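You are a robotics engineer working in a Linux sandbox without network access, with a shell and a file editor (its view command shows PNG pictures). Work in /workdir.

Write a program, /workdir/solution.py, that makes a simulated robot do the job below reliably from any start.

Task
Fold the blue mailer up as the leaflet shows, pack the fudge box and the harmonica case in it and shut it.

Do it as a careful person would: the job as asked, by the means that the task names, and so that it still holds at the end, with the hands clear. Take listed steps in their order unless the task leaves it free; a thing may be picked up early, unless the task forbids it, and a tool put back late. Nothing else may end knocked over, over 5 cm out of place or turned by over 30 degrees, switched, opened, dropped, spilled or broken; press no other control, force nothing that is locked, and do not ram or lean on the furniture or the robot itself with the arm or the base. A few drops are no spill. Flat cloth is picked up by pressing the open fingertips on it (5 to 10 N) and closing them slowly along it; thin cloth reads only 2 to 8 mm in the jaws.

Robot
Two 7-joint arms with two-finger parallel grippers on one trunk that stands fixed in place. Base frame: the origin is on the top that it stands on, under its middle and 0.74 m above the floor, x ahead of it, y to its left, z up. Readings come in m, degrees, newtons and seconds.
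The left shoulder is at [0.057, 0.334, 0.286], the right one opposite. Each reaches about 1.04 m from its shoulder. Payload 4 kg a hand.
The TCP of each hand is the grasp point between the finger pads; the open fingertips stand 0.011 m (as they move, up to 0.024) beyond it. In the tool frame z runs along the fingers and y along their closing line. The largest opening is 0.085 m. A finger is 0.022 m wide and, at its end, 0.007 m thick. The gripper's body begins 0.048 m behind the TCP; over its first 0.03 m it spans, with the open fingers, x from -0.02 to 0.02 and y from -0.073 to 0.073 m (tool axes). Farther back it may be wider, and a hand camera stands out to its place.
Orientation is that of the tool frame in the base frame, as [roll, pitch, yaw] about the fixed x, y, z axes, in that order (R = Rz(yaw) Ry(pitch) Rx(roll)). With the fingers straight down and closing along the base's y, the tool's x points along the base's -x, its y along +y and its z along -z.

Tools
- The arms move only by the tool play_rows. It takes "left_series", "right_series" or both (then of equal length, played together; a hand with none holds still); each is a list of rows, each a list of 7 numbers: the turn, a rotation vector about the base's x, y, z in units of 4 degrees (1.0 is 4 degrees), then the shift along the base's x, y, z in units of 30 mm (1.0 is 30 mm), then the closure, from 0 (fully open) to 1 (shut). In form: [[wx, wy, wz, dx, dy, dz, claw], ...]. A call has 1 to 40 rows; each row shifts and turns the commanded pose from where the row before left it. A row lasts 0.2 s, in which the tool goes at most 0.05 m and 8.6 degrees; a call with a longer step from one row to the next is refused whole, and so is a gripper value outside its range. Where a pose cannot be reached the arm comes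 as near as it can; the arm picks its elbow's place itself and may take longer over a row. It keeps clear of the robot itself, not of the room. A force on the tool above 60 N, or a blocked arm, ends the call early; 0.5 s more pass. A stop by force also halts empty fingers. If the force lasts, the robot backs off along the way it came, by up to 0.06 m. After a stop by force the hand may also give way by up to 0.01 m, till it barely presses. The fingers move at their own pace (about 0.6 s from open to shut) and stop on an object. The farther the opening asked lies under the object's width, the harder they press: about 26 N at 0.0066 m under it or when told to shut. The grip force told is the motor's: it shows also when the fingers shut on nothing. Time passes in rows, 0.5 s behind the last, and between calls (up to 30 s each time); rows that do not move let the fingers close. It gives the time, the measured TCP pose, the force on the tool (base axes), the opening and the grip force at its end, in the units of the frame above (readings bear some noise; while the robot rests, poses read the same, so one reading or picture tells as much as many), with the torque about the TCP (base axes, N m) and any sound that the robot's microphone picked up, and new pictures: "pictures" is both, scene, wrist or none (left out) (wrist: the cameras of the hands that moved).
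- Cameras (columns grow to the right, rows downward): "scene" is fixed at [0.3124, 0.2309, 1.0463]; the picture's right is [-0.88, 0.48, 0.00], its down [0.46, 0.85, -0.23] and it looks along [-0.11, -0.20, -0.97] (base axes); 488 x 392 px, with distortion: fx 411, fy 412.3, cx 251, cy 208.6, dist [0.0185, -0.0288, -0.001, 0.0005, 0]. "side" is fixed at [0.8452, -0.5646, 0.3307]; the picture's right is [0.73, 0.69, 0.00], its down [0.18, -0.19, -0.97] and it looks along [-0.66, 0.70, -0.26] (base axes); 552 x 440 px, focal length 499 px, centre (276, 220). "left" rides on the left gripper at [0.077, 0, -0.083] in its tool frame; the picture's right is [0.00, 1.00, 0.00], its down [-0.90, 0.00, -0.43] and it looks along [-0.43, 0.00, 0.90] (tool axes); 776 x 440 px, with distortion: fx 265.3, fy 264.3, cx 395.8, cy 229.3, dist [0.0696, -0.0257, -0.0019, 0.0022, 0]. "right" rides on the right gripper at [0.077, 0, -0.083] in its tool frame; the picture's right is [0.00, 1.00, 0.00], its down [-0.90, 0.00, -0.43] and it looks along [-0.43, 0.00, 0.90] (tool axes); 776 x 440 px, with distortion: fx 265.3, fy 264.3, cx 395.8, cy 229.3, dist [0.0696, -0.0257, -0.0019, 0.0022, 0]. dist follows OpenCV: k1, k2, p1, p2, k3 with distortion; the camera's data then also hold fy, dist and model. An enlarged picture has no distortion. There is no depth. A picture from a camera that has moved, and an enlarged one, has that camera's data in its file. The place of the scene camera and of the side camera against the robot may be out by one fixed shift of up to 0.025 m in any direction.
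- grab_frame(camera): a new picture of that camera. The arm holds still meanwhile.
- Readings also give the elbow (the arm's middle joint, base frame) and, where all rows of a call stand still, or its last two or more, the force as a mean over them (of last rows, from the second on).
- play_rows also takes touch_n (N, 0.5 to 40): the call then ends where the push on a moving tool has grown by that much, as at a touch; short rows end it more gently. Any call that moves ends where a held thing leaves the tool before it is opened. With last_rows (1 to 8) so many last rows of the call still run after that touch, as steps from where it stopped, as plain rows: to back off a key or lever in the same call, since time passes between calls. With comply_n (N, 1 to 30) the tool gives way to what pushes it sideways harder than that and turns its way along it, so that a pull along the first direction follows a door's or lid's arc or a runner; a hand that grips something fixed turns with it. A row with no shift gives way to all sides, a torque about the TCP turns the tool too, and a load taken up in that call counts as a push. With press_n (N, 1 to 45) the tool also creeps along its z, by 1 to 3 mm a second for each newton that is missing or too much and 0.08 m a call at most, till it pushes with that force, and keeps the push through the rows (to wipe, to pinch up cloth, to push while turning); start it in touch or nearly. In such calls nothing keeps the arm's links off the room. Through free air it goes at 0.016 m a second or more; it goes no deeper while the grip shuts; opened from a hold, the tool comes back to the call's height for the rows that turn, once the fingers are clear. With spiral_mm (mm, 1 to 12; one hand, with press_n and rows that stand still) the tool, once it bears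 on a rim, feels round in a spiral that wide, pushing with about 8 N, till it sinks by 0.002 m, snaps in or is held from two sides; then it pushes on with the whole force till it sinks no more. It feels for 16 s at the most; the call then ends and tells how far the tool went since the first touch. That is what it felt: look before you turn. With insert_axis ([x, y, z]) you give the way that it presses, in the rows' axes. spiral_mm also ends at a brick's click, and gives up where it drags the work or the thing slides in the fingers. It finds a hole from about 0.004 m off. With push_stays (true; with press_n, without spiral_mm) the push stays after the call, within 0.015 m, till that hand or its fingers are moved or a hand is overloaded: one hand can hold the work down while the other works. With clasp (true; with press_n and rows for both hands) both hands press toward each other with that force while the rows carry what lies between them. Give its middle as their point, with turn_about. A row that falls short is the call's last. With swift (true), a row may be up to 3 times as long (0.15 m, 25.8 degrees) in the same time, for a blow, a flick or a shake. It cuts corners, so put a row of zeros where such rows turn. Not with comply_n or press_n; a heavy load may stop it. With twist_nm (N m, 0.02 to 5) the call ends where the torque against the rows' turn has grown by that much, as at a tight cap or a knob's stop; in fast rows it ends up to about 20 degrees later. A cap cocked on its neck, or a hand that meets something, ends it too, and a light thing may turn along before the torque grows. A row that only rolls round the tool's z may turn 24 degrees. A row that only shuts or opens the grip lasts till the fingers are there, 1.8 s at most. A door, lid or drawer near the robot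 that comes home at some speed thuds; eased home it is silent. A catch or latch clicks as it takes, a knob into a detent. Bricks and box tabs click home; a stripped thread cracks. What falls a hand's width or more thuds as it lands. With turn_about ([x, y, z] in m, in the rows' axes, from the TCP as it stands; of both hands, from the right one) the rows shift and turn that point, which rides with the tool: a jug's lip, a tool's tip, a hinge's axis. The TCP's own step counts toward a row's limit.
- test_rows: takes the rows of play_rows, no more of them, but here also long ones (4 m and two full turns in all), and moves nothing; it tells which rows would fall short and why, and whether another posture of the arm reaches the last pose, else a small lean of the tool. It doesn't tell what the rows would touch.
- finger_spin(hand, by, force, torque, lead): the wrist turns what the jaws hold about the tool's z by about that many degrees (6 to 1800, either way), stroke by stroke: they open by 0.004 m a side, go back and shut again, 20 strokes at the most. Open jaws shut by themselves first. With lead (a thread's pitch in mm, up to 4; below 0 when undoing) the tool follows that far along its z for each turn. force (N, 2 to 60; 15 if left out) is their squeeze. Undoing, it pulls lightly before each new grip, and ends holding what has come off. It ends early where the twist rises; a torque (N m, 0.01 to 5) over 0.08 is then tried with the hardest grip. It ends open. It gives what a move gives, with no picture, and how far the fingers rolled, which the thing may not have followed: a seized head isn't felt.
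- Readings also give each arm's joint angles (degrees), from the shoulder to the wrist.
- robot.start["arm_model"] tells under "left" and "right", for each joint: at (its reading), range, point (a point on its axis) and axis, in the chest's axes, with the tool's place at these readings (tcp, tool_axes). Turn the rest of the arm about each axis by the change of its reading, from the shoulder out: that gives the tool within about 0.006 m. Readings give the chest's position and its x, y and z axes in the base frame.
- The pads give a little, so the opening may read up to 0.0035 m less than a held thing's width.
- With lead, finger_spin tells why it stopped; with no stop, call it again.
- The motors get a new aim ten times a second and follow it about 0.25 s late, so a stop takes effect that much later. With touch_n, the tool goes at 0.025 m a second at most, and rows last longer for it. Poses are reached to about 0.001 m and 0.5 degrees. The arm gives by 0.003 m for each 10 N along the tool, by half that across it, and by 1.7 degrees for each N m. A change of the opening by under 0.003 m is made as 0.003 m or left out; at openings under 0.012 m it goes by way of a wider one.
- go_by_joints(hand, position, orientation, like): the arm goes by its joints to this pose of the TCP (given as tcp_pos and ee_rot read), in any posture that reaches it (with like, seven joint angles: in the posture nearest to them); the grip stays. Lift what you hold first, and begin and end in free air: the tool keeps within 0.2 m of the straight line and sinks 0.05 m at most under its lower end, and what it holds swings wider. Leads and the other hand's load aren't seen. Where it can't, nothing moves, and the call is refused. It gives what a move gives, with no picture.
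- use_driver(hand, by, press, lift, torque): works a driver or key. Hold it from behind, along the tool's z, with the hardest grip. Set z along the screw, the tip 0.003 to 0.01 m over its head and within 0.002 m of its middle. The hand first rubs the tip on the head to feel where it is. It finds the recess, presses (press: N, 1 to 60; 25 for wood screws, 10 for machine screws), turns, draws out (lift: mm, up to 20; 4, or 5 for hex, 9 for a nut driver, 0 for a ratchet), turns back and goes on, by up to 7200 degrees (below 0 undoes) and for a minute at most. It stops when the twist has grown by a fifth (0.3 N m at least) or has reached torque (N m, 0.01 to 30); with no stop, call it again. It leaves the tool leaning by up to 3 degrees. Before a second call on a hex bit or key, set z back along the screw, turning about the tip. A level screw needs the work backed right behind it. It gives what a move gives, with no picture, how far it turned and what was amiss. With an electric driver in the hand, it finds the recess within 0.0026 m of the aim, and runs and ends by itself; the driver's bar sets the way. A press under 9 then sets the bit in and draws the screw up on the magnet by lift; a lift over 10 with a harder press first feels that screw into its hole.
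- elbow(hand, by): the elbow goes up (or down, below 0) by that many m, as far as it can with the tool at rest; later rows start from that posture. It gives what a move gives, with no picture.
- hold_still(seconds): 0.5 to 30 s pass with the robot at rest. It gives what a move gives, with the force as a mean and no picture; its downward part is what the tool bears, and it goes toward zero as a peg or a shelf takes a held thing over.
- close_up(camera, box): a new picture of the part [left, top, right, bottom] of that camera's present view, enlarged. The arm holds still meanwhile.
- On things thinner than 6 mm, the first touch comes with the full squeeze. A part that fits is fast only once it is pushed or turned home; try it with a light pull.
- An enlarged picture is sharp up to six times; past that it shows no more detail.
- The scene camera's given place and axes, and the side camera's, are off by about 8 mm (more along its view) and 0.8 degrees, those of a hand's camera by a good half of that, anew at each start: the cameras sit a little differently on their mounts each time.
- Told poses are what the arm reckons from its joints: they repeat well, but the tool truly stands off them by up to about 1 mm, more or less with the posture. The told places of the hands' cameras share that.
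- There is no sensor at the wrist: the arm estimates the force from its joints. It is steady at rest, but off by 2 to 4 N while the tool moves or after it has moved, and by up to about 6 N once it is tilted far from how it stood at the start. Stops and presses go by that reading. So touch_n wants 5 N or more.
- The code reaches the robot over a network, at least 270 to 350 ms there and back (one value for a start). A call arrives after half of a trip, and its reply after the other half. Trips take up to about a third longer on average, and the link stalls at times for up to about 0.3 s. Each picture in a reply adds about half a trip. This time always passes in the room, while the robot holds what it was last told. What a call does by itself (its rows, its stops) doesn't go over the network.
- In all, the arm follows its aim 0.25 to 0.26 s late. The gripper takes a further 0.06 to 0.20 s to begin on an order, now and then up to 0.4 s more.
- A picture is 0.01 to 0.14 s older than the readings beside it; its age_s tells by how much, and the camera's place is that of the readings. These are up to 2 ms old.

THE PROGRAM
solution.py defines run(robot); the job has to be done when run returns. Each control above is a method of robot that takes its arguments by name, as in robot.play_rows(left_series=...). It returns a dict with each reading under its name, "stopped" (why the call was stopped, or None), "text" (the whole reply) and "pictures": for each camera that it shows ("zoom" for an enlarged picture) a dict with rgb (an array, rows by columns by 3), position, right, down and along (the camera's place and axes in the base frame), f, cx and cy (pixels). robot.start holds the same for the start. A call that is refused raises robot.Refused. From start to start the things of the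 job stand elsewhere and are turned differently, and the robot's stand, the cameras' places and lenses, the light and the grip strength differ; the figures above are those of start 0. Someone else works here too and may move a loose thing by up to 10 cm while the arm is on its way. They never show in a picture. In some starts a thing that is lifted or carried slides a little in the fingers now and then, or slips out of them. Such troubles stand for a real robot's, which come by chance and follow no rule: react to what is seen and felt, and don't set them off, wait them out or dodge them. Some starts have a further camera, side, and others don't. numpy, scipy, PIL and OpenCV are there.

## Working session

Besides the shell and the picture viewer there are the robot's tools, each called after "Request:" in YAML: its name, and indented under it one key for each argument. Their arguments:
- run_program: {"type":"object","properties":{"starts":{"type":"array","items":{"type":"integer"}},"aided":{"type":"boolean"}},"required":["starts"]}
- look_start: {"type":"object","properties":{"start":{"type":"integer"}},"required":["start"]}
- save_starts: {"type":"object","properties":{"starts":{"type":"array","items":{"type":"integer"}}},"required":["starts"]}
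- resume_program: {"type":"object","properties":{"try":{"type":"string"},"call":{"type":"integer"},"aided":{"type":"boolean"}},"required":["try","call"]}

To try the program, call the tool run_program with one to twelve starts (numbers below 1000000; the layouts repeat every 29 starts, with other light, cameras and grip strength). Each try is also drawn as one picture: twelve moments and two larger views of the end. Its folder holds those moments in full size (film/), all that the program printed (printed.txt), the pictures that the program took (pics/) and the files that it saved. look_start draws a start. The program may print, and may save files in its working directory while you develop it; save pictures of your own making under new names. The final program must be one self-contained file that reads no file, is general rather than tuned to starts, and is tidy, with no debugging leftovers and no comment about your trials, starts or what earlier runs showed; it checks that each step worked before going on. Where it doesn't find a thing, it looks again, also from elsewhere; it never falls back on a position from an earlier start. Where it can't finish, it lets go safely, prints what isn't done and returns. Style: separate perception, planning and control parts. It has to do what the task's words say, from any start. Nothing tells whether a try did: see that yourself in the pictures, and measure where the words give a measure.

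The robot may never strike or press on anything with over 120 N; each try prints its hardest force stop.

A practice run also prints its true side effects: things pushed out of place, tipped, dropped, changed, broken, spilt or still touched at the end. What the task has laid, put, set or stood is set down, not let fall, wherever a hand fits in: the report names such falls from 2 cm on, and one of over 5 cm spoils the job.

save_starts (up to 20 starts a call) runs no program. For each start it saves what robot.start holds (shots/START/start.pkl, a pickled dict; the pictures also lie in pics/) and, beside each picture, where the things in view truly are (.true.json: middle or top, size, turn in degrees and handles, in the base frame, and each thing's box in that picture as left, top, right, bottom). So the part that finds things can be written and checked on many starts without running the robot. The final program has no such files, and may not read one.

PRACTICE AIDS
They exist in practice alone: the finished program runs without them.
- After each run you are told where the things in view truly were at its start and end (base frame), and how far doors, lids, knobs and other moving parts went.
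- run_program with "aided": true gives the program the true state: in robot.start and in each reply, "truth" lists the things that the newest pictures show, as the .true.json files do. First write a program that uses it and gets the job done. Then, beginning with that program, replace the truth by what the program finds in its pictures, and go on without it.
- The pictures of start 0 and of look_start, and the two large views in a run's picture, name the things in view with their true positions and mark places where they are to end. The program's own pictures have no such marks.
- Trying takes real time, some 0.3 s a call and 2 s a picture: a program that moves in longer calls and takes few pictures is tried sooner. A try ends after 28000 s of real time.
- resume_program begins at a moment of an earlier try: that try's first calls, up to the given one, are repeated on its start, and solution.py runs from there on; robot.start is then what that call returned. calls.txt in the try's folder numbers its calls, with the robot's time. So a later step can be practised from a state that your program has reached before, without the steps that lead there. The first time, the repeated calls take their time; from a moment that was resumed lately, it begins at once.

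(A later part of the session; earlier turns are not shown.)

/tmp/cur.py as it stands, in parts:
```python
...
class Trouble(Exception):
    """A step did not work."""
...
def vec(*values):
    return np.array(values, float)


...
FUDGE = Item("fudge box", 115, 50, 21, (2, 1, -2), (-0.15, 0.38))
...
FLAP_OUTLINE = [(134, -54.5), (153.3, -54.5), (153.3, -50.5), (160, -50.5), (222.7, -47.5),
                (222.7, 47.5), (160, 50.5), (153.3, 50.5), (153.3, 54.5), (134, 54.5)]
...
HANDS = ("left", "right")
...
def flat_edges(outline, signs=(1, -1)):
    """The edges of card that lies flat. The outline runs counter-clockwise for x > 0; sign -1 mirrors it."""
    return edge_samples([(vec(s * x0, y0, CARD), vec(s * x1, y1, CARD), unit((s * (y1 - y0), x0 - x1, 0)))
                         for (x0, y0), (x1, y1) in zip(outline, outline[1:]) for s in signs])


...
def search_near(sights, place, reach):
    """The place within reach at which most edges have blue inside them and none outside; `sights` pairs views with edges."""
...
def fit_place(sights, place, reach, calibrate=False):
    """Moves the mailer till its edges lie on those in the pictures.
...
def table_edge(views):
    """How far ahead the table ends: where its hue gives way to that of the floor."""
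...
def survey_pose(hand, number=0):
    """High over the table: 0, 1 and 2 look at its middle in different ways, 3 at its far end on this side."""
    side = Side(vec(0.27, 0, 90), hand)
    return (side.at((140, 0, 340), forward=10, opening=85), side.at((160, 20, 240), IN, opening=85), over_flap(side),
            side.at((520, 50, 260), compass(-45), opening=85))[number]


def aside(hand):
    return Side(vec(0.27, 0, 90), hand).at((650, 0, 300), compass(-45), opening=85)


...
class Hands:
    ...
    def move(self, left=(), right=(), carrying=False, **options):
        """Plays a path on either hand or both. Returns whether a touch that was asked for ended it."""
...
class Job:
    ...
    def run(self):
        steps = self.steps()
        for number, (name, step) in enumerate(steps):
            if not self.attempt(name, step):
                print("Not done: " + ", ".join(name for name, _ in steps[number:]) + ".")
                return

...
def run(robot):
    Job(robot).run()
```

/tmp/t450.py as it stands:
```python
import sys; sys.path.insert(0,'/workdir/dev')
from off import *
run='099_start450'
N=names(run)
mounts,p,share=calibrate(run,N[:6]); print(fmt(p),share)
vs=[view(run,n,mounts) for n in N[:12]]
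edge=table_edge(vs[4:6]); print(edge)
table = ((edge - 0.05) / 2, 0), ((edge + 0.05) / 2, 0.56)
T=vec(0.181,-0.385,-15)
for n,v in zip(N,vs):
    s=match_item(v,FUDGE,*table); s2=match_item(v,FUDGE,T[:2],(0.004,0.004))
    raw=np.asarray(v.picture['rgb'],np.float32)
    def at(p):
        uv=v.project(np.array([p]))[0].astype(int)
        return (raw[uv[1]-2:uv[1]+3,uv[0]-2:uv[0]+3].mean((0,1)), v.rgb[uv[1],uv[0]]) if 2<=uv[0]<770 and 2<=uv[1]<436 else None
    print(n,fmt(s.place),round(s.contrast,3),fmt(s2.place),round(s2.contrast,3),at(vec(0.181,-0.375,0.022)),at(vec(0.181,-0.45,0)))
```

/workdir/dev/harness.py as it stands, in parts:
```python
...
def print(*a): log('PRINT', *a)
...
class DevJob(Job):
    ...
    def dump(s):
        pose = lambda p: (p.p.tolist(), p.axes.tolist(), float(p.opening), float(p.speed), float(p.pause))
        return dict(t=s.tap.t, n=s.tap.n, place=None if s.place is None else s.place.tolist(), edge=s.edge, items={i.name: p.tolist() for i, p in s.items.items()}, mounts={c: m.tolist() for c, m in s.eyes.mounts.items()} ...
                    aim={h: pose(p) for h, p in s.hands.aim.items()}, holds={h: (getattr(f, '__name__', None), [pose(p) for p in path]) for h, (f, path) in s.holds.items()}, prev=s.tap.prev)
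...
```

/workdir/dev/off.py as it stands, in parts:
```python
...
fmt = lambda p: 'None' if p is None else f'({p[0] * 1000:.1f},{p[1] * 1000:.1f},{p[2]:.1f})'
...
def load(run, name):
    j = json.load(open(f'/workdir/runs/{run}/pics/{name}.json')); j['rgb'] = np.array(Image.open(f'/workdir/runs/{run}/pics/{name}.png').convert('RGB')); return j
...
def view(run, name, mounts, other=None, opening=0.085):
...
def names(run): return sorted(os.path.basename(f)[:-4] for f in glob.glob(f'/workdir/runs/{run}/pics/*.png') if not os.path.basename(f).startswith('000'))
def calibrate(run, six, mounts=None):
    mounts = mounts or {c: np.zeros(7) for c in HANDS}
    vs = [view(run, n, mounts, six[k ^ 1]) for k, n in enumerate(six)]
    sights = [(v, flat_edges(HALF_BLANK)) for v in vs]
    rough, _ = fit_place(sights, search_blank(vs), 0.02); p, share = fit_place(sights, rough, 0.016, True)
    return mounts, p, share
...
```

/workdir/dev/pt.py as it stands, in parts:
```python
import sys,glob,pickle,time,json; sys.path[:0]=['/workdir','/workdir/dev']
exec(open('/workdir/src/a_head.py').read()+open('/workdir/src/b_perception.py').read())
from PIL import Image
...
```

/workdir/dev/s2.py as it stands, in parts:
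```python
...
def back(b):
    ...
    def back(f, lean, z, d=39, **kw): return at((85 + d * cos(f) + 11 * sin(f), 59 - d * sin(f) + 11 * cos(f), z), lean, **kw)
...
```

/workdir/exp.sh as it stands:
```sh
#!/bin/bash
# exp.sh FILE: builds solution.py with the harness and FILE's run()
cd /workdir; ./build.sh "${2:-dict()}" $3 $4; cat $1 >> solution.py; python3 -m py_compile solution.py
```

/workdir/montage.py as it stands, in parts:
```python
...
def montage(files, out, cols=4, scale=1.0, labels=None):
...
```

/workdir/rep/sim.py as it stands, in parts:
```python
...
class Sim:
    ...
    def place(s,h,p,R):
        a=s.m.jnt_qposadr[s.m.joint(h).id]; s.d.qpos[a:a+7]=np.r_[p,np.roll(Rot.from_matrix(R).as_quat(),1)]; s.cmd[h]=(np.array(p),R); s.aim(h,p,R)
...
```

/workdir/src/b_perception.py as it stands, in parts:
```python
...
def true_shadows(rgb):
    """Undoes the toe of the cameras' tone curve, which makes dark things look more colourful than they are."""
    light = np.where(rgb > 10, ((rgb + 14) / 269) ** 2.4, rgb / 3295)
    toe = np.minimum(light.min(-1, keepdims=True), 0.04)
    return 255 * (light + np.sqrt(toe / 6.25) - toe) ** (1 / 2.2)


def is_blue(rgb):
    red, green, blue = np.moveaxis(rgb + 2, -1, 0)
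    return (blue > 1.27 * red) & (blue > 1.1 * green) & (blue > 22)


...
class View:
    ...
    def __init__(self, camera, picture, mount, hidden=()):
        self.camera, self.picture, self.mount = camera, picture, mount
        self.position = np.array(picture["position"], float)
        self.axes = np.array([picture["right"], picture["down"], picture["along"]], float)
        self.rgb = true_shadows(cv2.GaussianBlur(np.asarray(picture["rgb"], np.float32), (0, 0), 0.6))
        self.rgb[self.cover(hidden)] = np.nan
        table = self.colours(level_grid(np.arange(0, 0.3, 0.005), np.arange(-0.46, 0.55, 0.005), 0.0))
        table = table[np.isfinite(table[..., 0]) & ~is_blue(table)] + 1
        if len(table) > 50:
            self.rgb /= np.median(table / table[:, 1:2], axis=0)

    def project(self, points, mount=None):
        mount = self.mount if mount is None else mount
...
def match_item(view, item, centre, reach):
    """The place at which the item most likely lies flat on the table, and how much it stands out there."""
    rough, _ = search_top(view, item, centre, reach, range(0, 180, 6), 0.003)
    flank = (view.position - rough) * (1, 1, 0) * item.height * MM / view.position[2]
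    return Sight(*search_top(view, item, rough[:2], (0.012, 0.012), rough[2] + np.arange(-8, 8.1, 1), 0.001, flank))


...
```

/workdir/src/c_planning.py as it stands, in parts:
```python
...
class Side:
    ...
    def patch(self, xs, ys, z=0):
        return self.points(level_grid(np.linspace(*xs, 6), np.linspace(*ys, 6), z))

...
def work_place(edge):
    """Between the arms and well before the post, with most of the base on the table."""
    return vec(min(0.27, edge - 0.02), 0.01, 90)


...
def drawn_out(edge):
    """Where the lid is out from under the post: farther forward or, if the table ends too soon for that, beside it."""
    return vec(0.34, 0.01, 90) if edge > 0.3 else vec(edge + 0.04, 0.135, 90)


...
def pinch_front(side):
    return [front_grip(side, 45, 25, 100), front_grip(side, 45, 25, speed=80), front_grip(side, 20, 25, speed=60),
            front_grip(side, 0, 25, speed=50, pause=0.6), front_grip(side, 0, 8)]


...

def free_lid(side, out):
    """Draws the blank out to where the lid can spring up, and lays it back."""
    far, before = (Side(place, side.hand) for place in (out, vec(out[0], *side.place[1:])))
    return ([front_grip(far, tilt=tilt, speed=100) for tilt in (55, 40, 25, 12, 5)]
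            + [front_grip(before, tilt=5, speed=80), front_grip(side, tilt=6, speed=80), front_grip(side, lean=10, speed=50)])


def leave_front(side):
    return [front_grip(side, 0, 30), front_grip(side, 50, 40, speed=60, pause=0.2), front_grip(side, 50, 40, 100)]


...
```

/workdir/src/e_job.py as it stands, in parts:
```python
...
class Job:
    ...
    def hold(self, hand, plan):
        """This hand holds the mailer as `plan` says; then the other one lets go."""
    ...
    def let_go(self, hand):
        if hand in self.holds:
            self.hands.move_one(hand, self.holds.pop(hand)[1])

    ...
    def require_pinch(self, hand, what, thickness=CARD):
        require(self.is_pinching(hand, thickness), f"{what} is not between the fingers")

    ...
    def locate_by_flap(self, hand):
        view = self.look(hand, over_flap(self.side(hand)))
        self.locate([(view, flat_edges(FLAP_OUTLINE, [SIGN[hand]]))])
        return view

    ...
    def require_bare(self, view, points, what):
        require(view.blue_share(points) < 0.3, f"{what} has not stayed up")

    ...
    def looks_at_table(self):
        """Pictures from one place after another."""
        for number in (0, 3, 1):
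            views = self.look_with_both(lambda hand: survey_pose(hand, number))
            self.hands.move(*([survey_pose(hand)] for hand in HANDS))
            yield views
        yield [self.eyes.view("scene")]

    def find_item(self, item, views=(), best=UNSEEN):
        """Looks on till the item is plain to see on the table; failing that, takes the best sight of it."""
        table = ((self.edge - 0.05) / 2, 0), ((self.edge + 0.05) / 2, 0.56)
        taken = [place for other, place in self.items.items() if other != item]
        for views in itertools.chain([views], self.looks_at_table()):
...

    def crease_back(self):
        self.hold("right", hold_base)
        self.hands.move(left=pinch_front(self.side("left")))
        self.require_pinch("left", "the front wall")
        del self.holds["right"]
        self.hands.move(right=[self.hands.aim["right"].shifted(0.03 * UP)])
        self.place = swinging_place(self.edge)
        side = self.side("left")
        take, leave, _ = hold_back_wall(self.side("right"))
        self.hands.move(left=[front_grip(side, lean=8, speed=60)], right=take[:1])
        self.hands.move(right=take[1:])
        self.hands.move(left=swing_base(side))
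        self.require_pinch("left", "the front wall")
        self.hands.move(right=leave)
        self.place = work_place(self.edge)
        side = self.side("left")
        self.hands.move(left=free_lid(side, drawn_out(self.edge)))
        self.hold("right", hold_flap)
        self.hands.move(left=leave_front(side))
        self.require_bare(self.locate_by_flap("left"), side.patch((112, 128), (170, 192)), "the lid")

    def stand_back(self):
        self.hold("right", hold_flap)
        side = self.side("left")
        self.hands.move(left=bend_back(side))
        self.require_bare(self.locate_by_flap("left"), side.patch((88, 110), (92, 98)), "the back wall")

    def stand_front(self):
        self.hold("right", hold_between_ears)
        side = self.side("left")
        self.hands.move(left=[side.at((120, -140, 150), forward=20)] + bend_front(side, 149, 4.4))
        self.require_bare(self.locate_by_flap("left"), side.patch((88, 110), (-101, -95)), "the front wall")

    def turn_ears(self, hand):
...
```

```bash
cd /workdir; nproc; grep -n "class Room" -A26 src/c_planning.py; cat > /tmp/edges.py <<'E'
import sys; sys.path.insert(0,'/workdir/dev')
from off import *
import multiprocessing as mp, re
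def one(run):
    N=names(run)
    mounts,p,share=calibrate(run,N[:6])
    edge=table_edge([view(run,n,mounts) for n in N[4:6]])
    # the first look over the flap after the base has been swung
    out=''
    for k,n in enumerate(N[6:],6):
        if n.endswith('left') and N[k-1].endswith('left') and N[k-2].endswith('left') and N[k-3].endswith('right'):
            v=view(run,n,mounts); s=[(v,flat_edges(FLAP_OUTLINE,[1]))]
            q,sh=fit_place(s,search_near(s,work_place(edge),0.04),0.006); out=f'{n} {fmt(q-work_place(edge))} {sh:.2f}'; break
    return int(run.split('start')[1])%29,run,round(edge,3),out,mounts
runs=[os.path.basename(f) for t in ('092','094','099') for f in sorted(glob.glob(f'/workdir/runs/{t}_start*'))]
with mp.Pool() as P: R=P.map(one,runs)
for r in sorted(R,key=lambda r:r[2]): print(*r[:4])
pickle.dump({r[1]:(r[2],r[4]) for r in R},open('/tmp/cal.pkl','wb'))
E
OMP_NUM_THREADS=1 timeout 300 python3 /tmp/edges.py
```

```text
2
140:class Room:
141-    """The part of the table that the blank and the fingers pass over on the way from one place to the work place."""
142-    STEP, ORIGIN = 0.002, vec(-0.4, -0.8)
143-
144-    def __init__(self, place, edge):
145-        ready, work = opening_place(edge), work_place(edge)
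146-        out = drawn_out(edge)
147-        stops = [place, vec(*ready[:2], place[2]), ready, work, swinging_place(edge), out, vec(out[0], *work[1:])]
148-        shapes = [on_table(between, BLANK) for start, end in zip(stops, stops[1:]) for between in np.linspace(start, end, 20)]
149-        shapes += [on_table(work, [(-x, -y, 0), (x, -y, 0), (x, y, 0), (-x, y, 0)]) for x, y in ((250, 60), (175, 120))]
150-        free = np.ones((600, 800), np.uint8)
151-        for shape in shapes:
152-            cv2.fillPoly(free, [self.cells(shape)[:, ::-1].copy()], 0)
153-        self.distance = cv2.distanceTransform(free, cv2.DIST_L2, 5) * self.STEP
154-
155-    def cells(self, points):
156-        return np.clip(np.round((points[..., :2] - self.ORIGIN) / self.STEP), 0, (599, 799)).astype(np.int32)
157-
158-    def gap(self, item, place):
159-        top = level_grid(np.linspace(-0.5, 0.5, 13) * item.length, np.linspace(-0.5, 0.5, 3) * item.width, 0)
160-        return self.distance[tuple(self.cells(on_table(place, top)).reshape(-1, 2).T)].min()
161-
162-
163-def parking_places(hand, edge):
164-    """Places before this hand's column, about lengthwise toward it, the handiest first."""
165-    for y, twist in itertools.product((0.32, 0.35, 0.38, 0.41, 0.44), (0, 25, -25)):
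166-        place = vec(min(0.265, edge - 0.045), SIGN[hand] * y, 0)
21 092_start485 0.224 086_left (6.0,-4.2,-6.4) 1.00
21 099_start514 0.224 076_left (6.2,-3.3,-5.9) 1.00
16 092_start422 0.324 105_left (-1.5,1.5,0.3) 1.00
11 099_start446 0.324 093_left (-1.3,1.0,-0.3) 1.00
6 094_start441 0.325 095_left (-2.8,0.1,-0.2) 1.00
15 099_start450 0.325 
16 099_start451 0.325 106_left (-1.4,1.1,-0.4) 1.00
18 099_start453 0.325 087_left (-1.5,1.6,-0.5) 1.00
18 092_start424 0.326 119_left (1.3,1.1,0.0) 1.00
4 094_start439 0.326 096_left (-1.1,2.5,-0.5) 1.00
13 099_start448 0.326 094_left (1.3,1.2,-0.1) 1.00
12 099_start447 0.373 079_left (-0.8,1.4,-0.1) 0.96
17 099_start452 0.373 088_left (-0.0,0.4,0.5) 1.00
19 092_start425 0.374 079_left (-0.3,0.5,-0.1) 1.00
20 092_start426 0.374 068_left (-0.7,2.2,0.1) 1.00
25 092_start431 0.374 080_left (0.3,1.8,-0.1) 1.00
1 094_start436 0.374 117_left (-0.5,1.6,0.3) 1.00
3 094_start438 0.374 113_left (0.1,0.7,0.0) 1.00
19 099_start454 0.374 080_left (-0.9,1.8,0.1) 0.98
20 099_start455 0.374 069_left (-3.8,0.7,-0.7) 1.00
17 092_start423 0.375 119_left (-1.5,1.4,-0.5) 0.98
23 092_start429 0.375 093_left (1.4,0.8,-0.3) 0.98
26 092_start432 0.375 116_left (-0.4,1.6,-0.0) 1.00
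27 092_start433 0.375 077_left (0.0,1.6,-0.2) 0.98
28 094_start434 0.375 105_left (0.2,1.5,0.2) 1.00
0 094_start435 0.375 077_left (1.6,1.1,-0.1) 1.00
5 094_start440 0.375 099_left (-0.8,0.1,-0.0) 0.98
8 094_start443 0.375 090_left (-1.3,1.1,-0.1) 1.00
9 094_start444 0.375 080_left (-0.3,2.6,-0.4) 1.00
10 094_start445 0.375 104_left (0.2,1.7,-0.3) 1.00
14 099_start449 0.375 069_left (31.8,0.6,-0.2) 0.98
3 099_start467 0.375 103_left (-0.7,1.4,-0.1) 0.98
24 092_start430 0.376 096_left (1.6,1.1,-0.5) 1.00
2 094_start437 0.376 085_left (-0.9,-0.9,-0.3) 1.00
7 094_start442 0.376 069_left (2.0,1.9,0.4) 1.00
22 092_start428 0.424 087_left (-2.2,2.2,-0.4) 1.00
```

```bash
cd /workdir && python3 - <<'E'
import re
def sub(f,a,b):
    s=open(f).read(); assert s.count(a)==1,(f,a,s.count(a)); open(f,'w').write(s.replace(a,b))
sub('src/c_planning.py','return vec(0.34, 0.01, 90) if edge > 0.3 else vec(edge + 0.04, 0.135, 90)','return vec(0.36, 0.01, 90) if edge > 0.315 else vec(edge + 0.04, 0.135, 90)')
sub('src/c_planning.py','def free_lid(side, out):','def draw_out(side, out):')
sub('src/e_job.py','''        self.hands.move(right=leave)
        self.place = work_place(self.edge)
        side = self.side("left")
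        self.hands.move(left=free_lid(side, drawn_out(self.edge)))
        self.hold("right", hold_flap)
        self.hands.move(left=leave_front(side))
        self.require_bare(self.locate_by_flap("left"), side.patch((112, 128), (170, 192)), "the lid")
''','''        self.hands.move(right=leave)
        view = self.free_lid()
        self.require_bare(view, self.side("left").patch((112, 128), (170, 192)), "the lid")

    def free_lid(self):
        """Draws the blank out by its pinched front wall and lays it back. A lid that is still caught keeps it from its place."""
        goal = work_place(self.edge)
        for _ in range(3):
            self.place = goal
            side = self.side("left")
            self.hands.move(left=draw_out(side, drawn_out(self.edge)))
            self.hold("right", hold_flap)
            self.hands.move(left=leave_front(side))
            view = self.locate_by_flap("left")
            if self.place[0] < goal[0] + 0.018:
                return view
            self.take_front()
            self.let_go("right")
        raise Trouble("the lid is caught under the post")
''')
sub('src/e_job.py','''    def crease_back(self):
        self.hold("right", hold_base)
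        self.hands.move(left=pinch_front(self.side("left")))
        self.require_pinch("left", "the front wall")
''','''    def take_front(self):
        self.hands.move(left=pinch_front(self.side("left")))
        self.require_pinch("left", "the front wall")

    def crease_back(self):
        self.hold("right", hold_base)
        self.take_front()
''')
sub('src/b_perception.py','''def is_blue(rgb):''','''def true_highlights(rgb, raw):
    """Makes up the channels of a balanced picture that were burnt out in the raw one, from those that were not."""
    burnt = np.clip((raw - 242) / 10, 0, 1)
    red, green, blue = np.moveaxis(rgb, -1, 0)
    green = green + burnt[..., 1] * np.maximum(np.nanmax(rgb) - green, 0)
    red = red + burnt[..., 0] * np.maximum(2 * green - blue - red, 0)
    blue = blue + burnt[..., 2] * np.maximum(2 * green - red - blue, 0)
    return np.stack([red, green, blue], -1)


def is_blue(rgb):''')
sub('src/b_perception.py','''        self.rgb = true_shadows(cv2.GaussianBlur(np.asarray(picture["rgb"], np.float32), (0, 0), 0.6))
''','''        raw = cv2.GaussianBlur(np.asarray(picture["rgb"], np.float32), (0, 0), 0.6)
        self.rgb = true_shadows(raw)
''')
sub('src/b_perception.py','''            self.rgb /= np.median(table / table[:, 1:2], axis=0)
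''','''            self.rgb /= np.median(table / table[:, 1:2], axis=0)
        self.rgb = true_highlights(self.rgb, raw)
''')
E
python3 /tmp/t450.py | cut -c1-330 | sed 's/array(//g; s/, dtype=float32)//g'
cat > /tmp/show.py <<'E'
import sys; sys.path.insert(0,'/workdir/dev')
from off import *
run='099_start450'; edge,mounts=pickle.load(open('/tmp/cal.pkl','rb'))[run]
ims=[]
for n in ('011_right','014_right','024_right','010_left'):
    v=view(run,n,mounts); t=v.rgb@vec(2,1,-2)/(v.rgb.mean(-1)+25)
    ims.append(Image.fromarray(np.uint8(np.clip(np.nan_to_num(t-0.9)*250+100,0,255))).convert('RGB'))
montage(ims,'/workdir/v/a.png',2,0.8)
E
python3 /tmp/show.py
```

```text
(167.5,-111.6,81.1) 0.9369449378330373
0.3248140562352584
006_left (329.9,-42.9,68.0) -0.004 (159.9,-401.6,-8.0) -1.0 None None
007_right (326.0,-102.8,58.0) 0.017 (159.9,-401.6,-8.0) -1.0 None None
010_left (181.1,-385.5,166.0) 0.147 (181.7,-386.2,166.0) 0.147 ([242.72, 233.28, 214.8 ], [256.33 , 237.564, 222.569]) ([234.72, 243.12, 239.  ], [246.755, 246.321, 246.101])
011_right (297.8,22.1,135.0) 0.231 (181.4,-383.0,165.0) 0.128 ([254.2, 253.8, 236. ], [302.286, 281.666, 261.046]) ([254.84, 254.8 , 254.48], [281.735, 281.666, 281.596])
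013_left (182.5,505.0,88.0) 0.027 (159.9,-401.6,-8.0) -1.0 None None
014_right (181.3,-385.5,165.0) 0.357 (181.7,-386.2,165.0) 0.352 ([251.72, 244.56, 207.44], [318.875, 276.651, 234.428]) ([249.52, 224.44, 205.36], [231.085, 228.407, 226.544])
018_left (180.9,-386.5,166.0) 0.132 (181.7,-386.2,166.0) 0.132 ([231.48, 223.4 , 205.64], [245.057, 227.43 , 212.593]) ([223.84, 231.8 , 228.04], [236.258, 236.201, 235.691])
019_right (298.6,19.9,131.0) 0.203 (181.4,-383.0,166.0) 0.123 ([252.96, 251.04, 227.8 ], [309.545, 280.752, 251.959]) ([254.68, 254.56, 249.72], [287.044, 281.586, 276.127])
023_left (137.4,433.9,1.0) -0.009 (159.9,-401.6,-8.0) -1.0 None None
024_right (180.8,-384.2,163.0) 0.227 (181.3,-384.0,163.0) 0.227 ([254.12, 253.24, 233.12], [296.   , 274.521, 253.041]) ([254.72, 254.72, 251.72], [276.878, 274.521, 272.163])
028_left (184.8,508.8,85.0) 0.028 (159.9,-401.6,-8.0) -1.0 None None
029_right (182.2,-385.8,165.0) 0.362 (181.7,-386.2,165.0) 0.361 ([251.68, 244.12, 207.28], [317.755, 276.544, 235.334]) ([248.76, 223.88, 205.04], [231.004, 228.236, 227.404])
```

View /workdir/v/a.png

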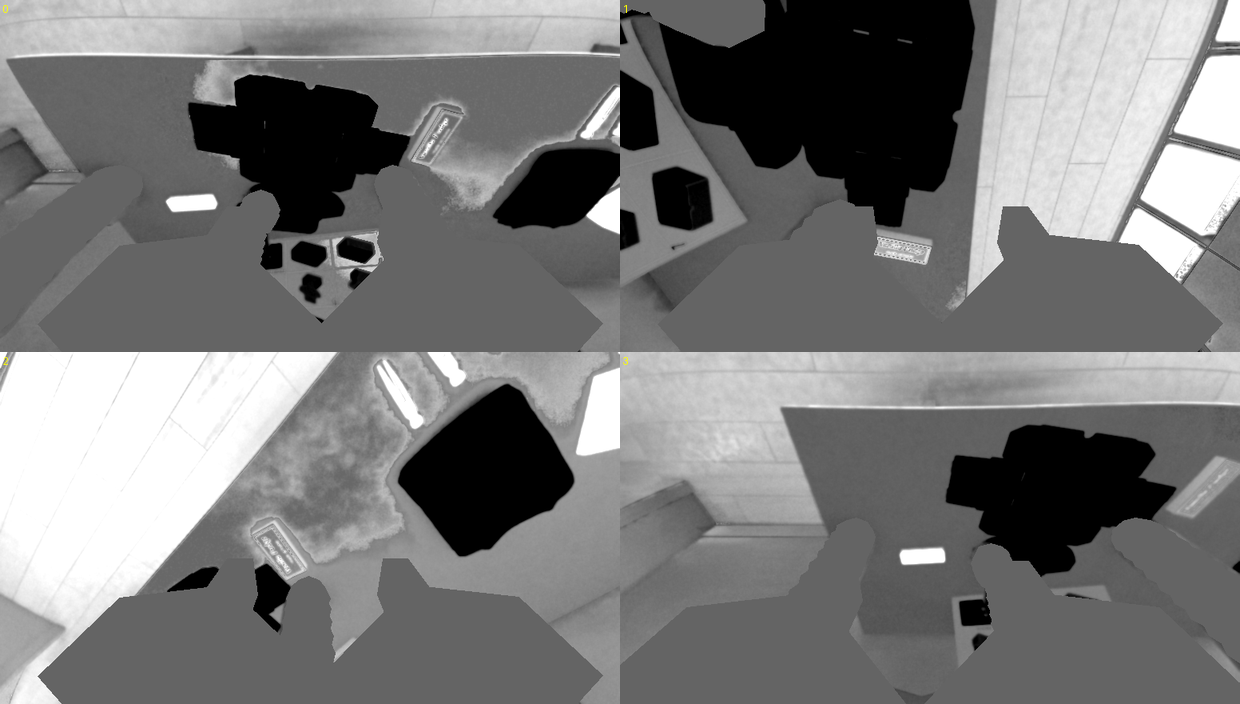

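```bash
cd /workdir && python3 - <<'E'
def sub(f,a,b):
    s=open(f).read(); assert s.count(a)==1,(f,a,s.count(a)); open(f,'w').write(s.replace(a,b))
sub('src/b_perception.py','green = green + burnt[..., 1] * np.maximum(np.nanmax(rgb) - green, 0)','green = green + burnt[..., 1] * (rgb.max(-1) - green)')
sub('src/e_job.py','''        yield [self.eyes.view("scene")]
''','''        yield [self.eyes.view("scene")]
        self.hands.move(*([aside(hand)] for hand in HANDS))
        view = self.eyes.view("scene")
        self.hands.move(*([survey_pose(hand)] for hand in HANDS))
        yield [view]
''')
E
python3 /tmp/t450.py | cut -c1-75; python3 /tmp/show.py
cat > /tmp/reg.py <<'E'
import sys; sys.path.insert(0,'/workdir/dev')
from off import *
import multiprocessing as mp
C=pickle.load(open('/tmp/cal.pkl','rb')); new=cur.true_highlights
def one(run):
    edge,mounts=C[run]; N=names(run); table = ((edge - 0.05) / 2, 0), ((edge + 0.05) / 2, 0.56); out=[]
    burnt=max((load(run,n)['rgb'].max(-1)>245).mean() for n in N[2:6])
    if burnt<0.004: return run,burnt,[]
    for f in (lambda a,b:a,new):
        cur.true_highlights=f
        vs=[view(run,n,mounts) for n in N[2:6]]
        S=[match_item(v,FUDGE,*table) for v in vs]; b=max(S,key=lambda s:s.contrast)
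        false=max([s.contrast for s in S if np.linalg.norm(s.place[:2]-b.place[:2])>0.02],default=0)
        out.append(f'{fmt(b.place)} {b.contrast:.2f} false {false:.2f} edge {table_edge(vs[2:]):.3f}')
    return run,burnt,out
with mp.Pool() as P:
    for r,b,o in P.map(one,sorted(C)):
        if o: print(r,f'{b:.3f}',' | '.join(o))
E
OMP_NUM_THREADS=1 timeout 400 python3 /tmp/reg.py
```

```text
(167.5,-111.6,81.1) 0.9369449378330373
0.32481434311353996
006_left (329.9,-42.9,68.0) -0.004 (159.9,-401.6,-8.0) -1.0 None None
007_right (326.0,-102.8,58.0) 0.017 (159.9,-401.6,-8.0) -1.0 None None
010_left (181.1,-385.5,166.0) 0.143 (181.7,-386.2,166.0) 0.143 (array([242.
011_right (251.1,413.9,-8.0) -0.144 (159.9,-401.6,-8.0) -1.0 (array([254.2,
013_left (182.5,505.0,88.0) 0.027 (159.9,-401.6,-8.0) -1.0 None None
014_right (181.1,-386.5,165.0) 0.164 (181.7,-386.2,165.0) 0.166 (array([251
018_left (180.9,-386.5,166.0) 0.132 (181.7,-386.2,166.0) 0.132 (array([231.
019_right (254.4,390.0,0.0) -0.14 (159.9,-401.6,-8.0) -1.0 (array([252.96, 
023_left (137.4,433.9,1.0) -0.009 (159.9,-401.6,-8.0) -1.0 None None
024_right (173.8,-379.0,164.0) 0.078 (172.6,-382.0,160.0) 0.077 (array([254
028_left (183.7,506.9,84.0) 0.028 (159.9,-401.6,-8.0) -1.0 None None
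029_right (182.0,-386.8,165.0) 0.171 (181.7,-386.2,165.0) 0.171 (array([251
092_start422 0.019 (198.9,-300.9,87.0) 0.36 false 0.06 edge 0.324 | (200.1,-299.2,87.0) 0.40 false 0.06 edge 0.324
092_start424 0.028 (39.0,-151.0,-2.0) 0.43 false 0.03 edge 0.326 | (39.0,-151.0,-2.0) 0.43 false 0.03 edge 0.326
092_start425 0.043 (3.9,-211.5,73.0) 0.38 false 0.04 edge 0.374 | (3.9,-211.5,73.0) 0.39 false 0.04 edge 0.374
092_start426 0.006 (218.9,-387.7,14.0) 0.41 false 0.06 edge 0.374 | (218.9,-387.7,14.0) 0.42 false 0.06 edge 0.374
092_start429 0.006 (178.8,-206.9,165.0) 0.44 false 0.07 edge 0.375 | (178.8,-206.9,165.0) 0.45 false 0.07 edge 0.375
092_start430 0.010 (254.2,-375.6,173.0) 0.31 false 0.04 edge 0.376 | (254.2,-375.6,173.0) 0.31 false 0.04 edge 0.376
092_start431 0.102 (206.8,-410.5,46.0) 0.44 false 0.16 edge 0.374 | (206.8,-410.5,47.0) 0.48 false 0.16 edge 0.374
092_start432 0.026 (194.3,-400.3,70.0) 0.28 false 0.03 edge 0.375 | (198.5,-393.4,71.0) 0.29 false 0.03 edge 0.375
092_start433 0.128 (269.5,-320.9,84.0) 0.28 false 0.07 edge 0.375 | (269.5,-320.9,84.0) 0.28 false 0.07 edge 0.375
092_start485 0.010 (101.5,-193.7,157.0) 0.23 false -1.00 edge 0.224 | (101.5,-193.7,157.0) 0.23 false -1.00 edge 0.224
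094_start434 0.062 (255.5,-298.2,102.0) 0.31 false 0.10 edge 0.375 | (255.5,-298.2,102.0) 0.37 false 0.10 edge 0.375
094_start435 0.014 (219.9,-311.2,155.0) 0.49 false 0.03 edge 0.375 | (219.9,-311.2,155.0) 0.49 false 0.03 edge 0.375
094_start436 0.036 (137.3,-211.7,159.0) 0.55 false 0.05 edge 0.374 | (137.3,-211.7,159.0) 0.55 false 0.05 edge 0.374
094_start437 0.028 (173.0,-298.0,90.0) 0.43 false 0.05 edge 0.376 | (173.0,-298.0,90.0) 0.46 false 0.05 edge 0.376
094_start440 0.172 (256.6,-307.1,29.0) 0.22 false 0.17 edge 0.375 | (256.1,-306.2,29.0) 0.35 false 0.18 edge 0.375
094_start441 0.049 (69.4,-172.0,146.0) 0.52 false -0.00 edge 0.325 | (69.4,-172.0,146.0) 0.54 false -0.00 edge 0.325
094_start443 0.007 (209.5,-350.0,91.0) 0.44 false -0.06 edge 0.375 | (210.5,-350.0,92.0) 0.47 false -0.06 edge 0.375
094_start444 0.004 (70.8,-206.9,148.0) 0.50 false 0.07 edge 0.375 | (70.8,-206.9,148.0) 0.51 false 0.07 edge 0.375
094_start445 0.005 (94.7,-209.1,55.0) 0.52 false 0.02 edge 0.375 | (94.7,-209.1,55.0) 0.52 false 0.02 edge 0.375
099_start446 0.013 (12.3,-135.0,157.0) 0.44 false 0.04 edge 0.324 | (12.3,-135.0,157.0) 0.44 false 0.04 edge 0.324
099_start447 0.014 (182.7,-354.3,39.0) 0.42 false 0.03 edge 0.373 | (182.7,-354.3,39.0) 0.42 false 0.03 edge 0.373
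099_start448 0.009 (65.5,-149.4,115.0) 0.51 false -0.01 edge 0.326 | (65.5,-149.4,115.0) 0.51 false -0.01 edge 0.326
099_start450 0.240 (182.2,-386.7,166.0) 0.13 false 0.03 edge 0.325 | (182.4,-384.8,165.0) 0.17 false 0.03 edge 0.325
099_start451 0.012 (196.4,-300.9,86.0) 0.38 false 0.02 edge 0.325 | (196.4,-300.9,86.0) 0.42 false 0.02 edge 0.325
099_start453 0.006 (40.5,-151.0,-2.0) 0.54 false 0.02 edge 0.325 | (40.5,-151.0,-2.0) 0.54 false 0.02 edge 0.325
099_start455 0.018 (218.9,-387.7,14.0) 0.51 false 0.31 edge 0.374 | (218.9,-387.7,14.0) 0.51 false 0.31 edge 0.374
099_start467 0.006 (167.1,-402.7,65.0) 0.39 false 0.07 edge 0.375 | (167.1,-402.7,65.0) 0.40 false 0.07 edge 0.375
099_start514 0.029 (101.1,-194.6,157.0) 0.37 false -1.00 edge 0.224 | (101.1,-194.6,158.0) 0.40 false -1.00 edge 0.224
```

View /workdir/v/a.png

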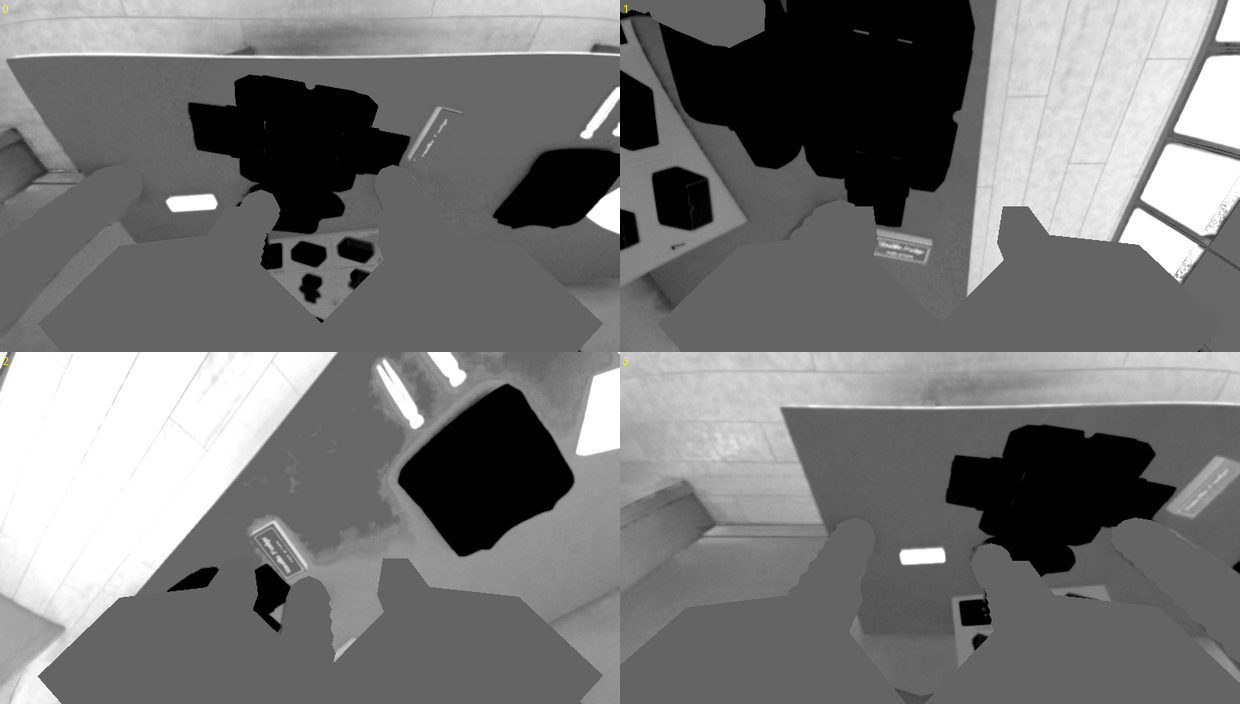

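```bash
cd /workdir && sed -n 70,140p dev/harness.py | cut -c1-260; cat dev/x_range.py; cat build.sh
```

```text
            G.update(search_near=lambda *a: tap.pose('blue mailer'), fit_place=lambda *a: (tap.pose('blue mailer') + P.get('bias', 0), 1), search_blank=lambda v: tap.pose('blue mailer'), table_edge=lambda v: robot.edge,
                     match_item=lambda v, item, *a: Sight(tap.pose(item.name), 1), stray_blue=lambda *a: 0, share_inside=lambda *a: 1, box_edges=lambda *a: None)
            return
        def saved_view(cam):
            v = view(cam); s.k += 1; v.k = s.k
            pic = dict(v.picture); pic['rgb'] = cv2.imencode('.png', np.asarray(pic['rgb']))[1].tobytes()
            pickle.dump(dict(cam=cam, pic=pic, mount=v.mount.copy(), mask=np.packbits(np.isnan(v.rgb[..., 0])), truth=dict(tap.truth), place=s.place, tag=s.tag,
                             poses={h: vars(s.hands.measured(h)) for h in HANDS}), open(f'view{s.k:03d}.pkl', 'wb'))
            log(f'  #{tap.n} view{s.k} {cam}', tap.state()); return v
        s.eyes.view = saved_view
        def fit(sights, place, *a):
            p, share = _fit(sights, place, *a); log(f'     fit {fmt(p)} share {share:.2f}' + err(tap, 'blue mailer', p))
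            if P.get('true_box') and s.tag[:4] in ('turn', 'pack', 'shut', 'push') and 'ears' not in s.tag: return tap.pose('blue mailer'), 1
            return p, share
        def top(view, item, *a):
            p, c = _search_top(view, item, *a)
            if c > 0.1 or a[1][1] < 0.2: log(f'     {item.name[:5]} v{view.k}:{c:.2f} {fmt(p)}' + err(tap, item.name, p, 180))
            return Sight(p, c)
        def stray(view, place):
            x = _stray(view, place); log(f'     stray {x:.3f}'); return 0 if P.get('lenient') else x
        def inside(view, item, place):
            x = _inside(view, item, place); log(f'     inside {item.name[:5]} {x:.2f}'); return x
        G.update(share_inside=inside, fit_place=fit, stray_blue=stray, match_item=top)
    def require_bare(s, view, points, what):
        if not s.sim:
            x = view.blue_share(points); log(f'     bare {what}: blue {x:.2f} seen {np.isfinite(view.colours(points)[..., 0]).mean():.2f}')
            if not P.get('lenient'): Job.require_bare(s, view, points, what)
    def take_stock(s):
        try: Job.take_stock(s)
        finally: log('     edge', s.edge, 'mounts', {h: (s.eyes.mounts[h] * ([1000] * 6 + [1])).round(1).tolist() for h in HANDS}, 'q', [np.round(s.hands.reply[h + '_joint angles']).astype(int).tolist() for h in HANDS])
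    def dump(s):
        pose = lambda p: (p.p.tolist(), p.axes.tolist(), float(p.opening), float(p.speed), float(p.pause))
        return dict(t=s.tap.t, n=s.tap.n, place=None if s.place is None else s.place.tolist(), edge=s.edge, items={i.name: p.tolist() for i, p in s.items.items()}, mounts={c: m.tolist() for c, m in s.eyes.mounts.items()},
                    aim={h: pose(p) for h, p in s.hands.aim.items()}, holds={h: (getattr(f, '__name__', None), [pose(p) for p in path]) for h, (f, path) in s.holds.items()}, prev=s.tap.prev)
    def restore(s, d):
        pose = lambda a: Pose(np.array(a[0]), np.array(a[1]), *a[2:])
        s.place = None if d['place'] is None else np.array(d['place']); s.edge = d['edge']; s.items = {i: np.array(d['items'][i.name]) for i in ITEMS if i.name in d['items']}
        for c, m in d['mounts'].items(): s.eyes.mounts[c][:len(m)] = m
        s.hands.aim = {h: pose(a) for h, a in d['aim'].items()}; s.holds = {h: (globals().get(f), [pose(a) for a in path]) for h, (f, path) in d['holds'].items()}; s.tap.prev = d['prev']; s.tap.n = d['n']
    def steps(s):
        steps = Job.steps(s); a, b = P.get('from', 0), P.get('to', 99); s.names = [n for n, _ in steps]
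        return steps[a:b + 1]
    def attempt(s, name, step):
        k = s.names.index(name); s.tag = name; log(f'== {k} {name} #{s.tap.n} t={s.tap.t:.0f}')
        if not s.sim:
            with open('states.txt', 'a') as f: builtins.print({k: s.dump()}, file=f)
        ok = Job.attempt(s, name, step, P.get('tries', 4))
        if s.sim: s.shots.append((name, s.tap.r.draw(*P.get('view', (50, 30, .7))))); s.saver(k + 1)
        return ok
def run(robot):
    job = DevJob(robot)
    if STATE: job.restore(STATE)
    try: job.run()
    except Exception:
        import traceback; log(traceback.format_exc())
    log('== end', f'#{job.tap.n} t={job.tap.t:.0f}', job.tap.state(True), {i.name: (job.tap.truth.get(i.name) or {}).get('centre') for i in ITEMS})
def run(robot):
    job = DevJob(robot); tap = job.tap
    job.names = [n for n, _ in Job.steps(job)]
    note, Q = tap.note, {h: [] for h in HANDS}
    def n2(name, r):
        note(name, r)
        if 'right_joint angles' in r and name in ('play_rows', 'go_by_joints'):
            for h in HANDS: Q[h].append(r[h + '_joint angles'])
            open('joints.txt', 'a').write(repr((tap.n, name, r['left_joint angles'], r['right_joint angles'])) + '\n')
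    tap.note = n2
    ej = job.hands.escape_by_joints
    def e2(hand, *a):
        log('   UNWIND', hand, np.round(job.hands.reply[hand + '_joint angles']).astype(int).tolist()); return ej(hand, *a)
    job.hands.escape_by_joints = e2
    for k, (name, step) in enumerate(Job.steps(job)):
        ok = job.attempt(name, step)
        if Q['left']:
            log('RANGE', k, *(h[0] + ' ' + ' '.join(f'q{j + 1}[{np.min(Q[h], 0)[j]:.0f},{np.max(Q[h], 0)[j]:.0f}]' for j in (0, 1, 2, 4, 6)) for h in HANDS))
        for h in HANDS: Q[h].clear()
        if not ok: break
    log('== end', job.tap.state(True), {i.name: (job.tap.truth.get(i.name) or {}).get('centre') for i in ITEMS})
#!/bin/bash
# build.sh "P-dict" [RUNFOLDER STEP]: builds solution.py with the harness; prints the call to resume from
cd /workdir; cat src/[a-e]*.py > solution.py
echo "P = ${1:-dict()}" >> solution.py
if [ -n "$2" ]; then python3 - $2 $3 <<'G'
import sys
from numpy import *
import numpy as np
S={}
for l in open(f'runs/{sys.argv[1]}/states.txt'): S.update(eval(l))
k=int(sys.argv[2]); open('solution.py','a').write(f"P['from'] = {k}\nSTATE = {S[k]!r}\n")
L=[l.split() for l in open(f'runs/{sys.argv[1]}/calls.txt')]
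print('n',S[k]['n'],'t',S[k]['t'],[l for l in L if abs(float(l[1])-S[k]['t'])<1.5])
G
fi
cat dev/harness.py >> solution.py
python3 -m py_compile solution.py && date
```

```bash
cd /workdir && cat > dev/x_caught.py <<'E'
_draw, _count = draw_out, []
def draw_out(side, out):
    _count.append(1); log('   DRAW', len(_count))
    return _draw(side, vec(0.333, 0.01, 90) if len(_count) == 1 else out)
E
./exp.sh dev/x_caught.py "dict(moves=1,live=1)"
```

```text
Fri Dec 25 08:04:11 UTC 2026
```

Request:
run_program:
  starts: [449,450]
  aided: true

```text
start 449: the program ran to its end; ended at 687 s after 192 calls; force stops 0; side effects: none; picture: runs/100_start449/film.png
truly, at the start (base frame, m): blue mailer middle [0.26, -0.041, 0.002], turned 75.0 degrees; fudge box middle [0.268, -0.342, 0.011], turned -63.0 degrees; blue mailer inside top [0.256, -0.04, 0.003], turned 75.0 degrees; harmonica case middle [0.229, 0.325, 0.011], turned 113.0 degrees; blue mailer right front ear middle [0.371, 0.042, 0.002], turned to -0.0 degrees (shut 90.0, open 0.0); blue mailer right inner wall middle [0.31, 0.145, 0.002], turned to 0.0 degrees (shut 90.0, open 0.0); blue mailer right wall top middle [0.301, 0.111, 0.002], turned to 0.0 degrees (shut 90.0, open 0.0); blue mailer right outer wall middle [0.292, 0.076, 0.002], turned to -0.0 degrees (shut 90.0, open 0.0); blue mailer left front ear middle [0.314, -0.168, 0.002], turned to -0.0 degrees (shut 90.0, open 0.0); blue mailer front wall middle [0.343, -0.063, 0.002], turned to 0.0 degrees (shut 90.0, open 0.0); blue mailer right back ear middle [0.206, 0.086, 0.002], turned to 0.0 degrees (shut 90.0, open 0.0); blue mailer left outer wall middle [0.229, -0.158, 0.002], turned to -0.0 degrees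 (shut 90.0, open 0.0); blue mailer left wall top middle [0.22, -0.192, 0.002], turned to 0.0 degrees (shut 90.0, open 0.0); blue mailer left inner wall middle [0.211, -0.226, 0.002], turned to 0.0 degrees (shut 90.0, open 0.0)
truly, at the end (base frame, m): blue mailer middle [0.269, 0.007, 0.002], turned 88.0 degrees; fudge box middle [0.272, 0.006, 0.014], turned 88.0 degrees; blue mailer inside top [0.265, 0.007, 0.003], turned 88.0 degrees; harmonica case middle [0.27, 0.009, 0.035], turned 88.0 degrees; blue mailer left wall top middle [0.266, -0.078, 0.067], turned to 88.6 degrees (shut 90.0, open 0.0); blue mailer right wall top middle [0.271, 0.092, 0.066], turned to 91.7 degrees (shut 90.0, open 0.0); blue mailer left front ear middle [0.297, -0.079, 0.033], turned to 89.5 degrees (shut 90.0, open 0.0); blue mailer right front ear middle [0.302, 0.091, 0.033], turned to 89.5 degrees (shut 90.0, open 0.0); blue mailer left outer wall middle [0.266, -0.082, 0.034], turned to 89.6 degrees (shut 90.0, open 0.0); blue mailer right outer wall middle [0.271, 0.095, 0.034], turned to 89.6 degrees (shut 90.0, open 0.0); blue mailer left lid wing middle [0.265, -0.066, 0.041], turned to 99.9 degrees (shut 90.0, open 0.0); blue mailer left inner wall middle [0.266, -0.075, 0.035], turned to 90.7 degrees (shut 90.0, open 0.0); blue mailer right lid wing middle [0.27, 0.08, 0.041], turned to 99.9 degrees (shut 90.0, open 0.0); blue mailer right inner wall middle [0.271, 0.088, 0.034], turned to 87.6 degrees (shut 90.0, open 0.0); blue mailer left back ear middle [0.237, -0.077, 0.032], turned to 89.5 degrees (shut 90.0, open 0.0); blue mailer right back ear middle [0.242, 0.093, 0.032], turned to 89.5 degrees (shut 90.0, open 0.0)
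truly, parts that move: blue mailer right front ear turns from 90 (shut) to 0 (open) degrees: -0 at the start, -14.6 to 125.4 on the way, 89.5 at the end; blue mailer right inner wall turns from 90 (shut) to 0 (open) degrees: 0 at the start, 0 to 139 on the way, 87.6 at the end; blue mailer right wall top turns from 90 (shut) to 0 (open) degrees: 0 at the start, 0 to 94.9 on the way, 91.7 at the end; blue mailer right outer wall turns from 90 (shut) to 0 (open) degrees: -0 at the start, -0.1 to 90.4 on the way, 89.6 at the end; blue mailer left front ear turns from 90 (shut) to 0 (open) degrees: -0 at the start, -14.6 to 122.6 on the way, 89.5 at the end; blue mailer front wall turns from 90 (shut) to 0 (open) degrees: 0 at the start, -5.6 to 142.4 on the way, 89.3 at the end; blue mailer right back ear turns from 90 (shut) to 0 (open) degrees: 0 at the start, -14.7 to 135.6 on the way, 89.5 at the end; blue mailer left outer wall turns from 90 (shut) to 0 (open) degrees: -0 at the start, -0.1 to 90.4 on the way, 89.6 at the end

start 450: the program ran to its end; ended at 756 s after 237 calls; force stops 0; side effects: none; picture: runs/100_start450/film.png
truly, at the start (base frame, m): blue mailer middle [0.167, -0.112, 0.002], turned 81.0 degrees; fudge box middle [0.181, -0.385, 0.011], turned -15.0 degrees; blue mailer inside top [0.163, -0.111, 0.003], turned 81.0 degrees; harmonica case middle [0.008, 0.172, 0.011], turned 94.0 degrees; peg middle [0.226, -0.69, 0.008], turned 178.0 degrees; blue mailer right front ear middle [0.268, -0.017, 0.002], turned to -0.0 degrees (shut 90.0, open 0.0); peg middle [0.231, -0.75, 0.008], turned -175.0 degrees; blue mailer front wall middle [0.252, -0.125, 0.002], turned to 0.0 degrees (shut 90.0, open 0.0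)
truly, at the end (base frame, m): blue mailer middle [0.29, 0.005, 0.002], turned 85.0 degrees; fudge box middle [0.181, -0.385, 0.011], turned -15.0 degrees; blue mailer inside top [0.286, 0.005, 0.003], turned 85.0 degrees; harmonica case middle [0.266, 0.319, 0.011], turned 176.0 degrees; blue mailer tuck flap middle [0.18, 0.014, 0.192], turned to -5.1 degrees (shut 90.0, open 0.0); blue mailer right lid wing middle [0.213, 0.112, 0.115], turned to -0.0 degrees (shut 90.0, open 0.0); blue mailer left lid wing middle [0.197, -0.089, 0.115], turned to 0.2 degrees (shut 90.0, open 0.0); blue mailer lid middle [0.205, 0.012, 0.115], turned to -0.2 degrees (shut 90.0, open 0.0); blue mailer right back ear middle [0.258, 0.093, 0.038], turned to 88.9 degrees (shut 90.0, open 0.0); blue mailer left back ear middle [0.244, -0.078, 0.038], turned to 86.0 degrees (shut 90.0, open 0.0); blue mailer left front ear middle [0.317, -0.085, 0.035], turned to 84.5 degrees (shut 90.0, open 0.0); blue mailer right front ear middle [0.331, 0.089, 0.035], turned to 84.1 degrees (shut 90.0, open 0.0); blue mailer back wall middle [0.227, 0.01, 0.033], turned to 74.4 degrees (shut 90.0, open 0.0); blue mailer left wall top middle [0.277, -0.151, 0.002], turned to 0.3 degrees (shut 90.0, open 0.0); blue mailer left outer wall middle [0.28, -0.116, 0.002], turned to -0.0 degrees (shut 90.0, open 0.0); blue mailer right outer wall middle [0.3, 0.126, 0.002], turned to 0.0 degrees (shut 90.0, open 0.0)
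truly, parts that move: blue mailer right front ear turns from 90 (shut) to 0 (open) degrees: -0 at the start, -16.9 to 121.5 on the way, 84.1 at the end; blue mailer front wall turns from 90 (shut) to 0 (open) degrees: 0 at the start, -6.9 to 143.2 on the way, 83.8 at the end; blue mailer right inner wall turns from 90 (shut) to 0 (open) degrees: 0 at the start, 0 to 0.1 on the way, 0 at the end; blue mailer right wall top turns from 90 (shut) to 0 (open) degrees: 0 at the start, 0 to 0.6 on the way, 0.6 at the end; blue mailer right outer wall turns from 90 (shut) to 0 (open) degrees: -0 at the start, -0.1 to 0.5 on the way, 0 at the end; blue mailer right back ear turns from 90 (shut) to 0 (open) degrees: 0 at the start, -0.1 to 135.8 on the way, 88.9 at the end; blue mailer left front ear turns from 90 (shut) to 0 (open) degrees: -0 at the start, -16.9 to 122.2 on the way, 84.5 at the end; blue mailer left outer wall turns from 90 (shut) to 0 (open) degrees: -0 at the start, -0.1 to 0.6 on the way, -0 at the end
```

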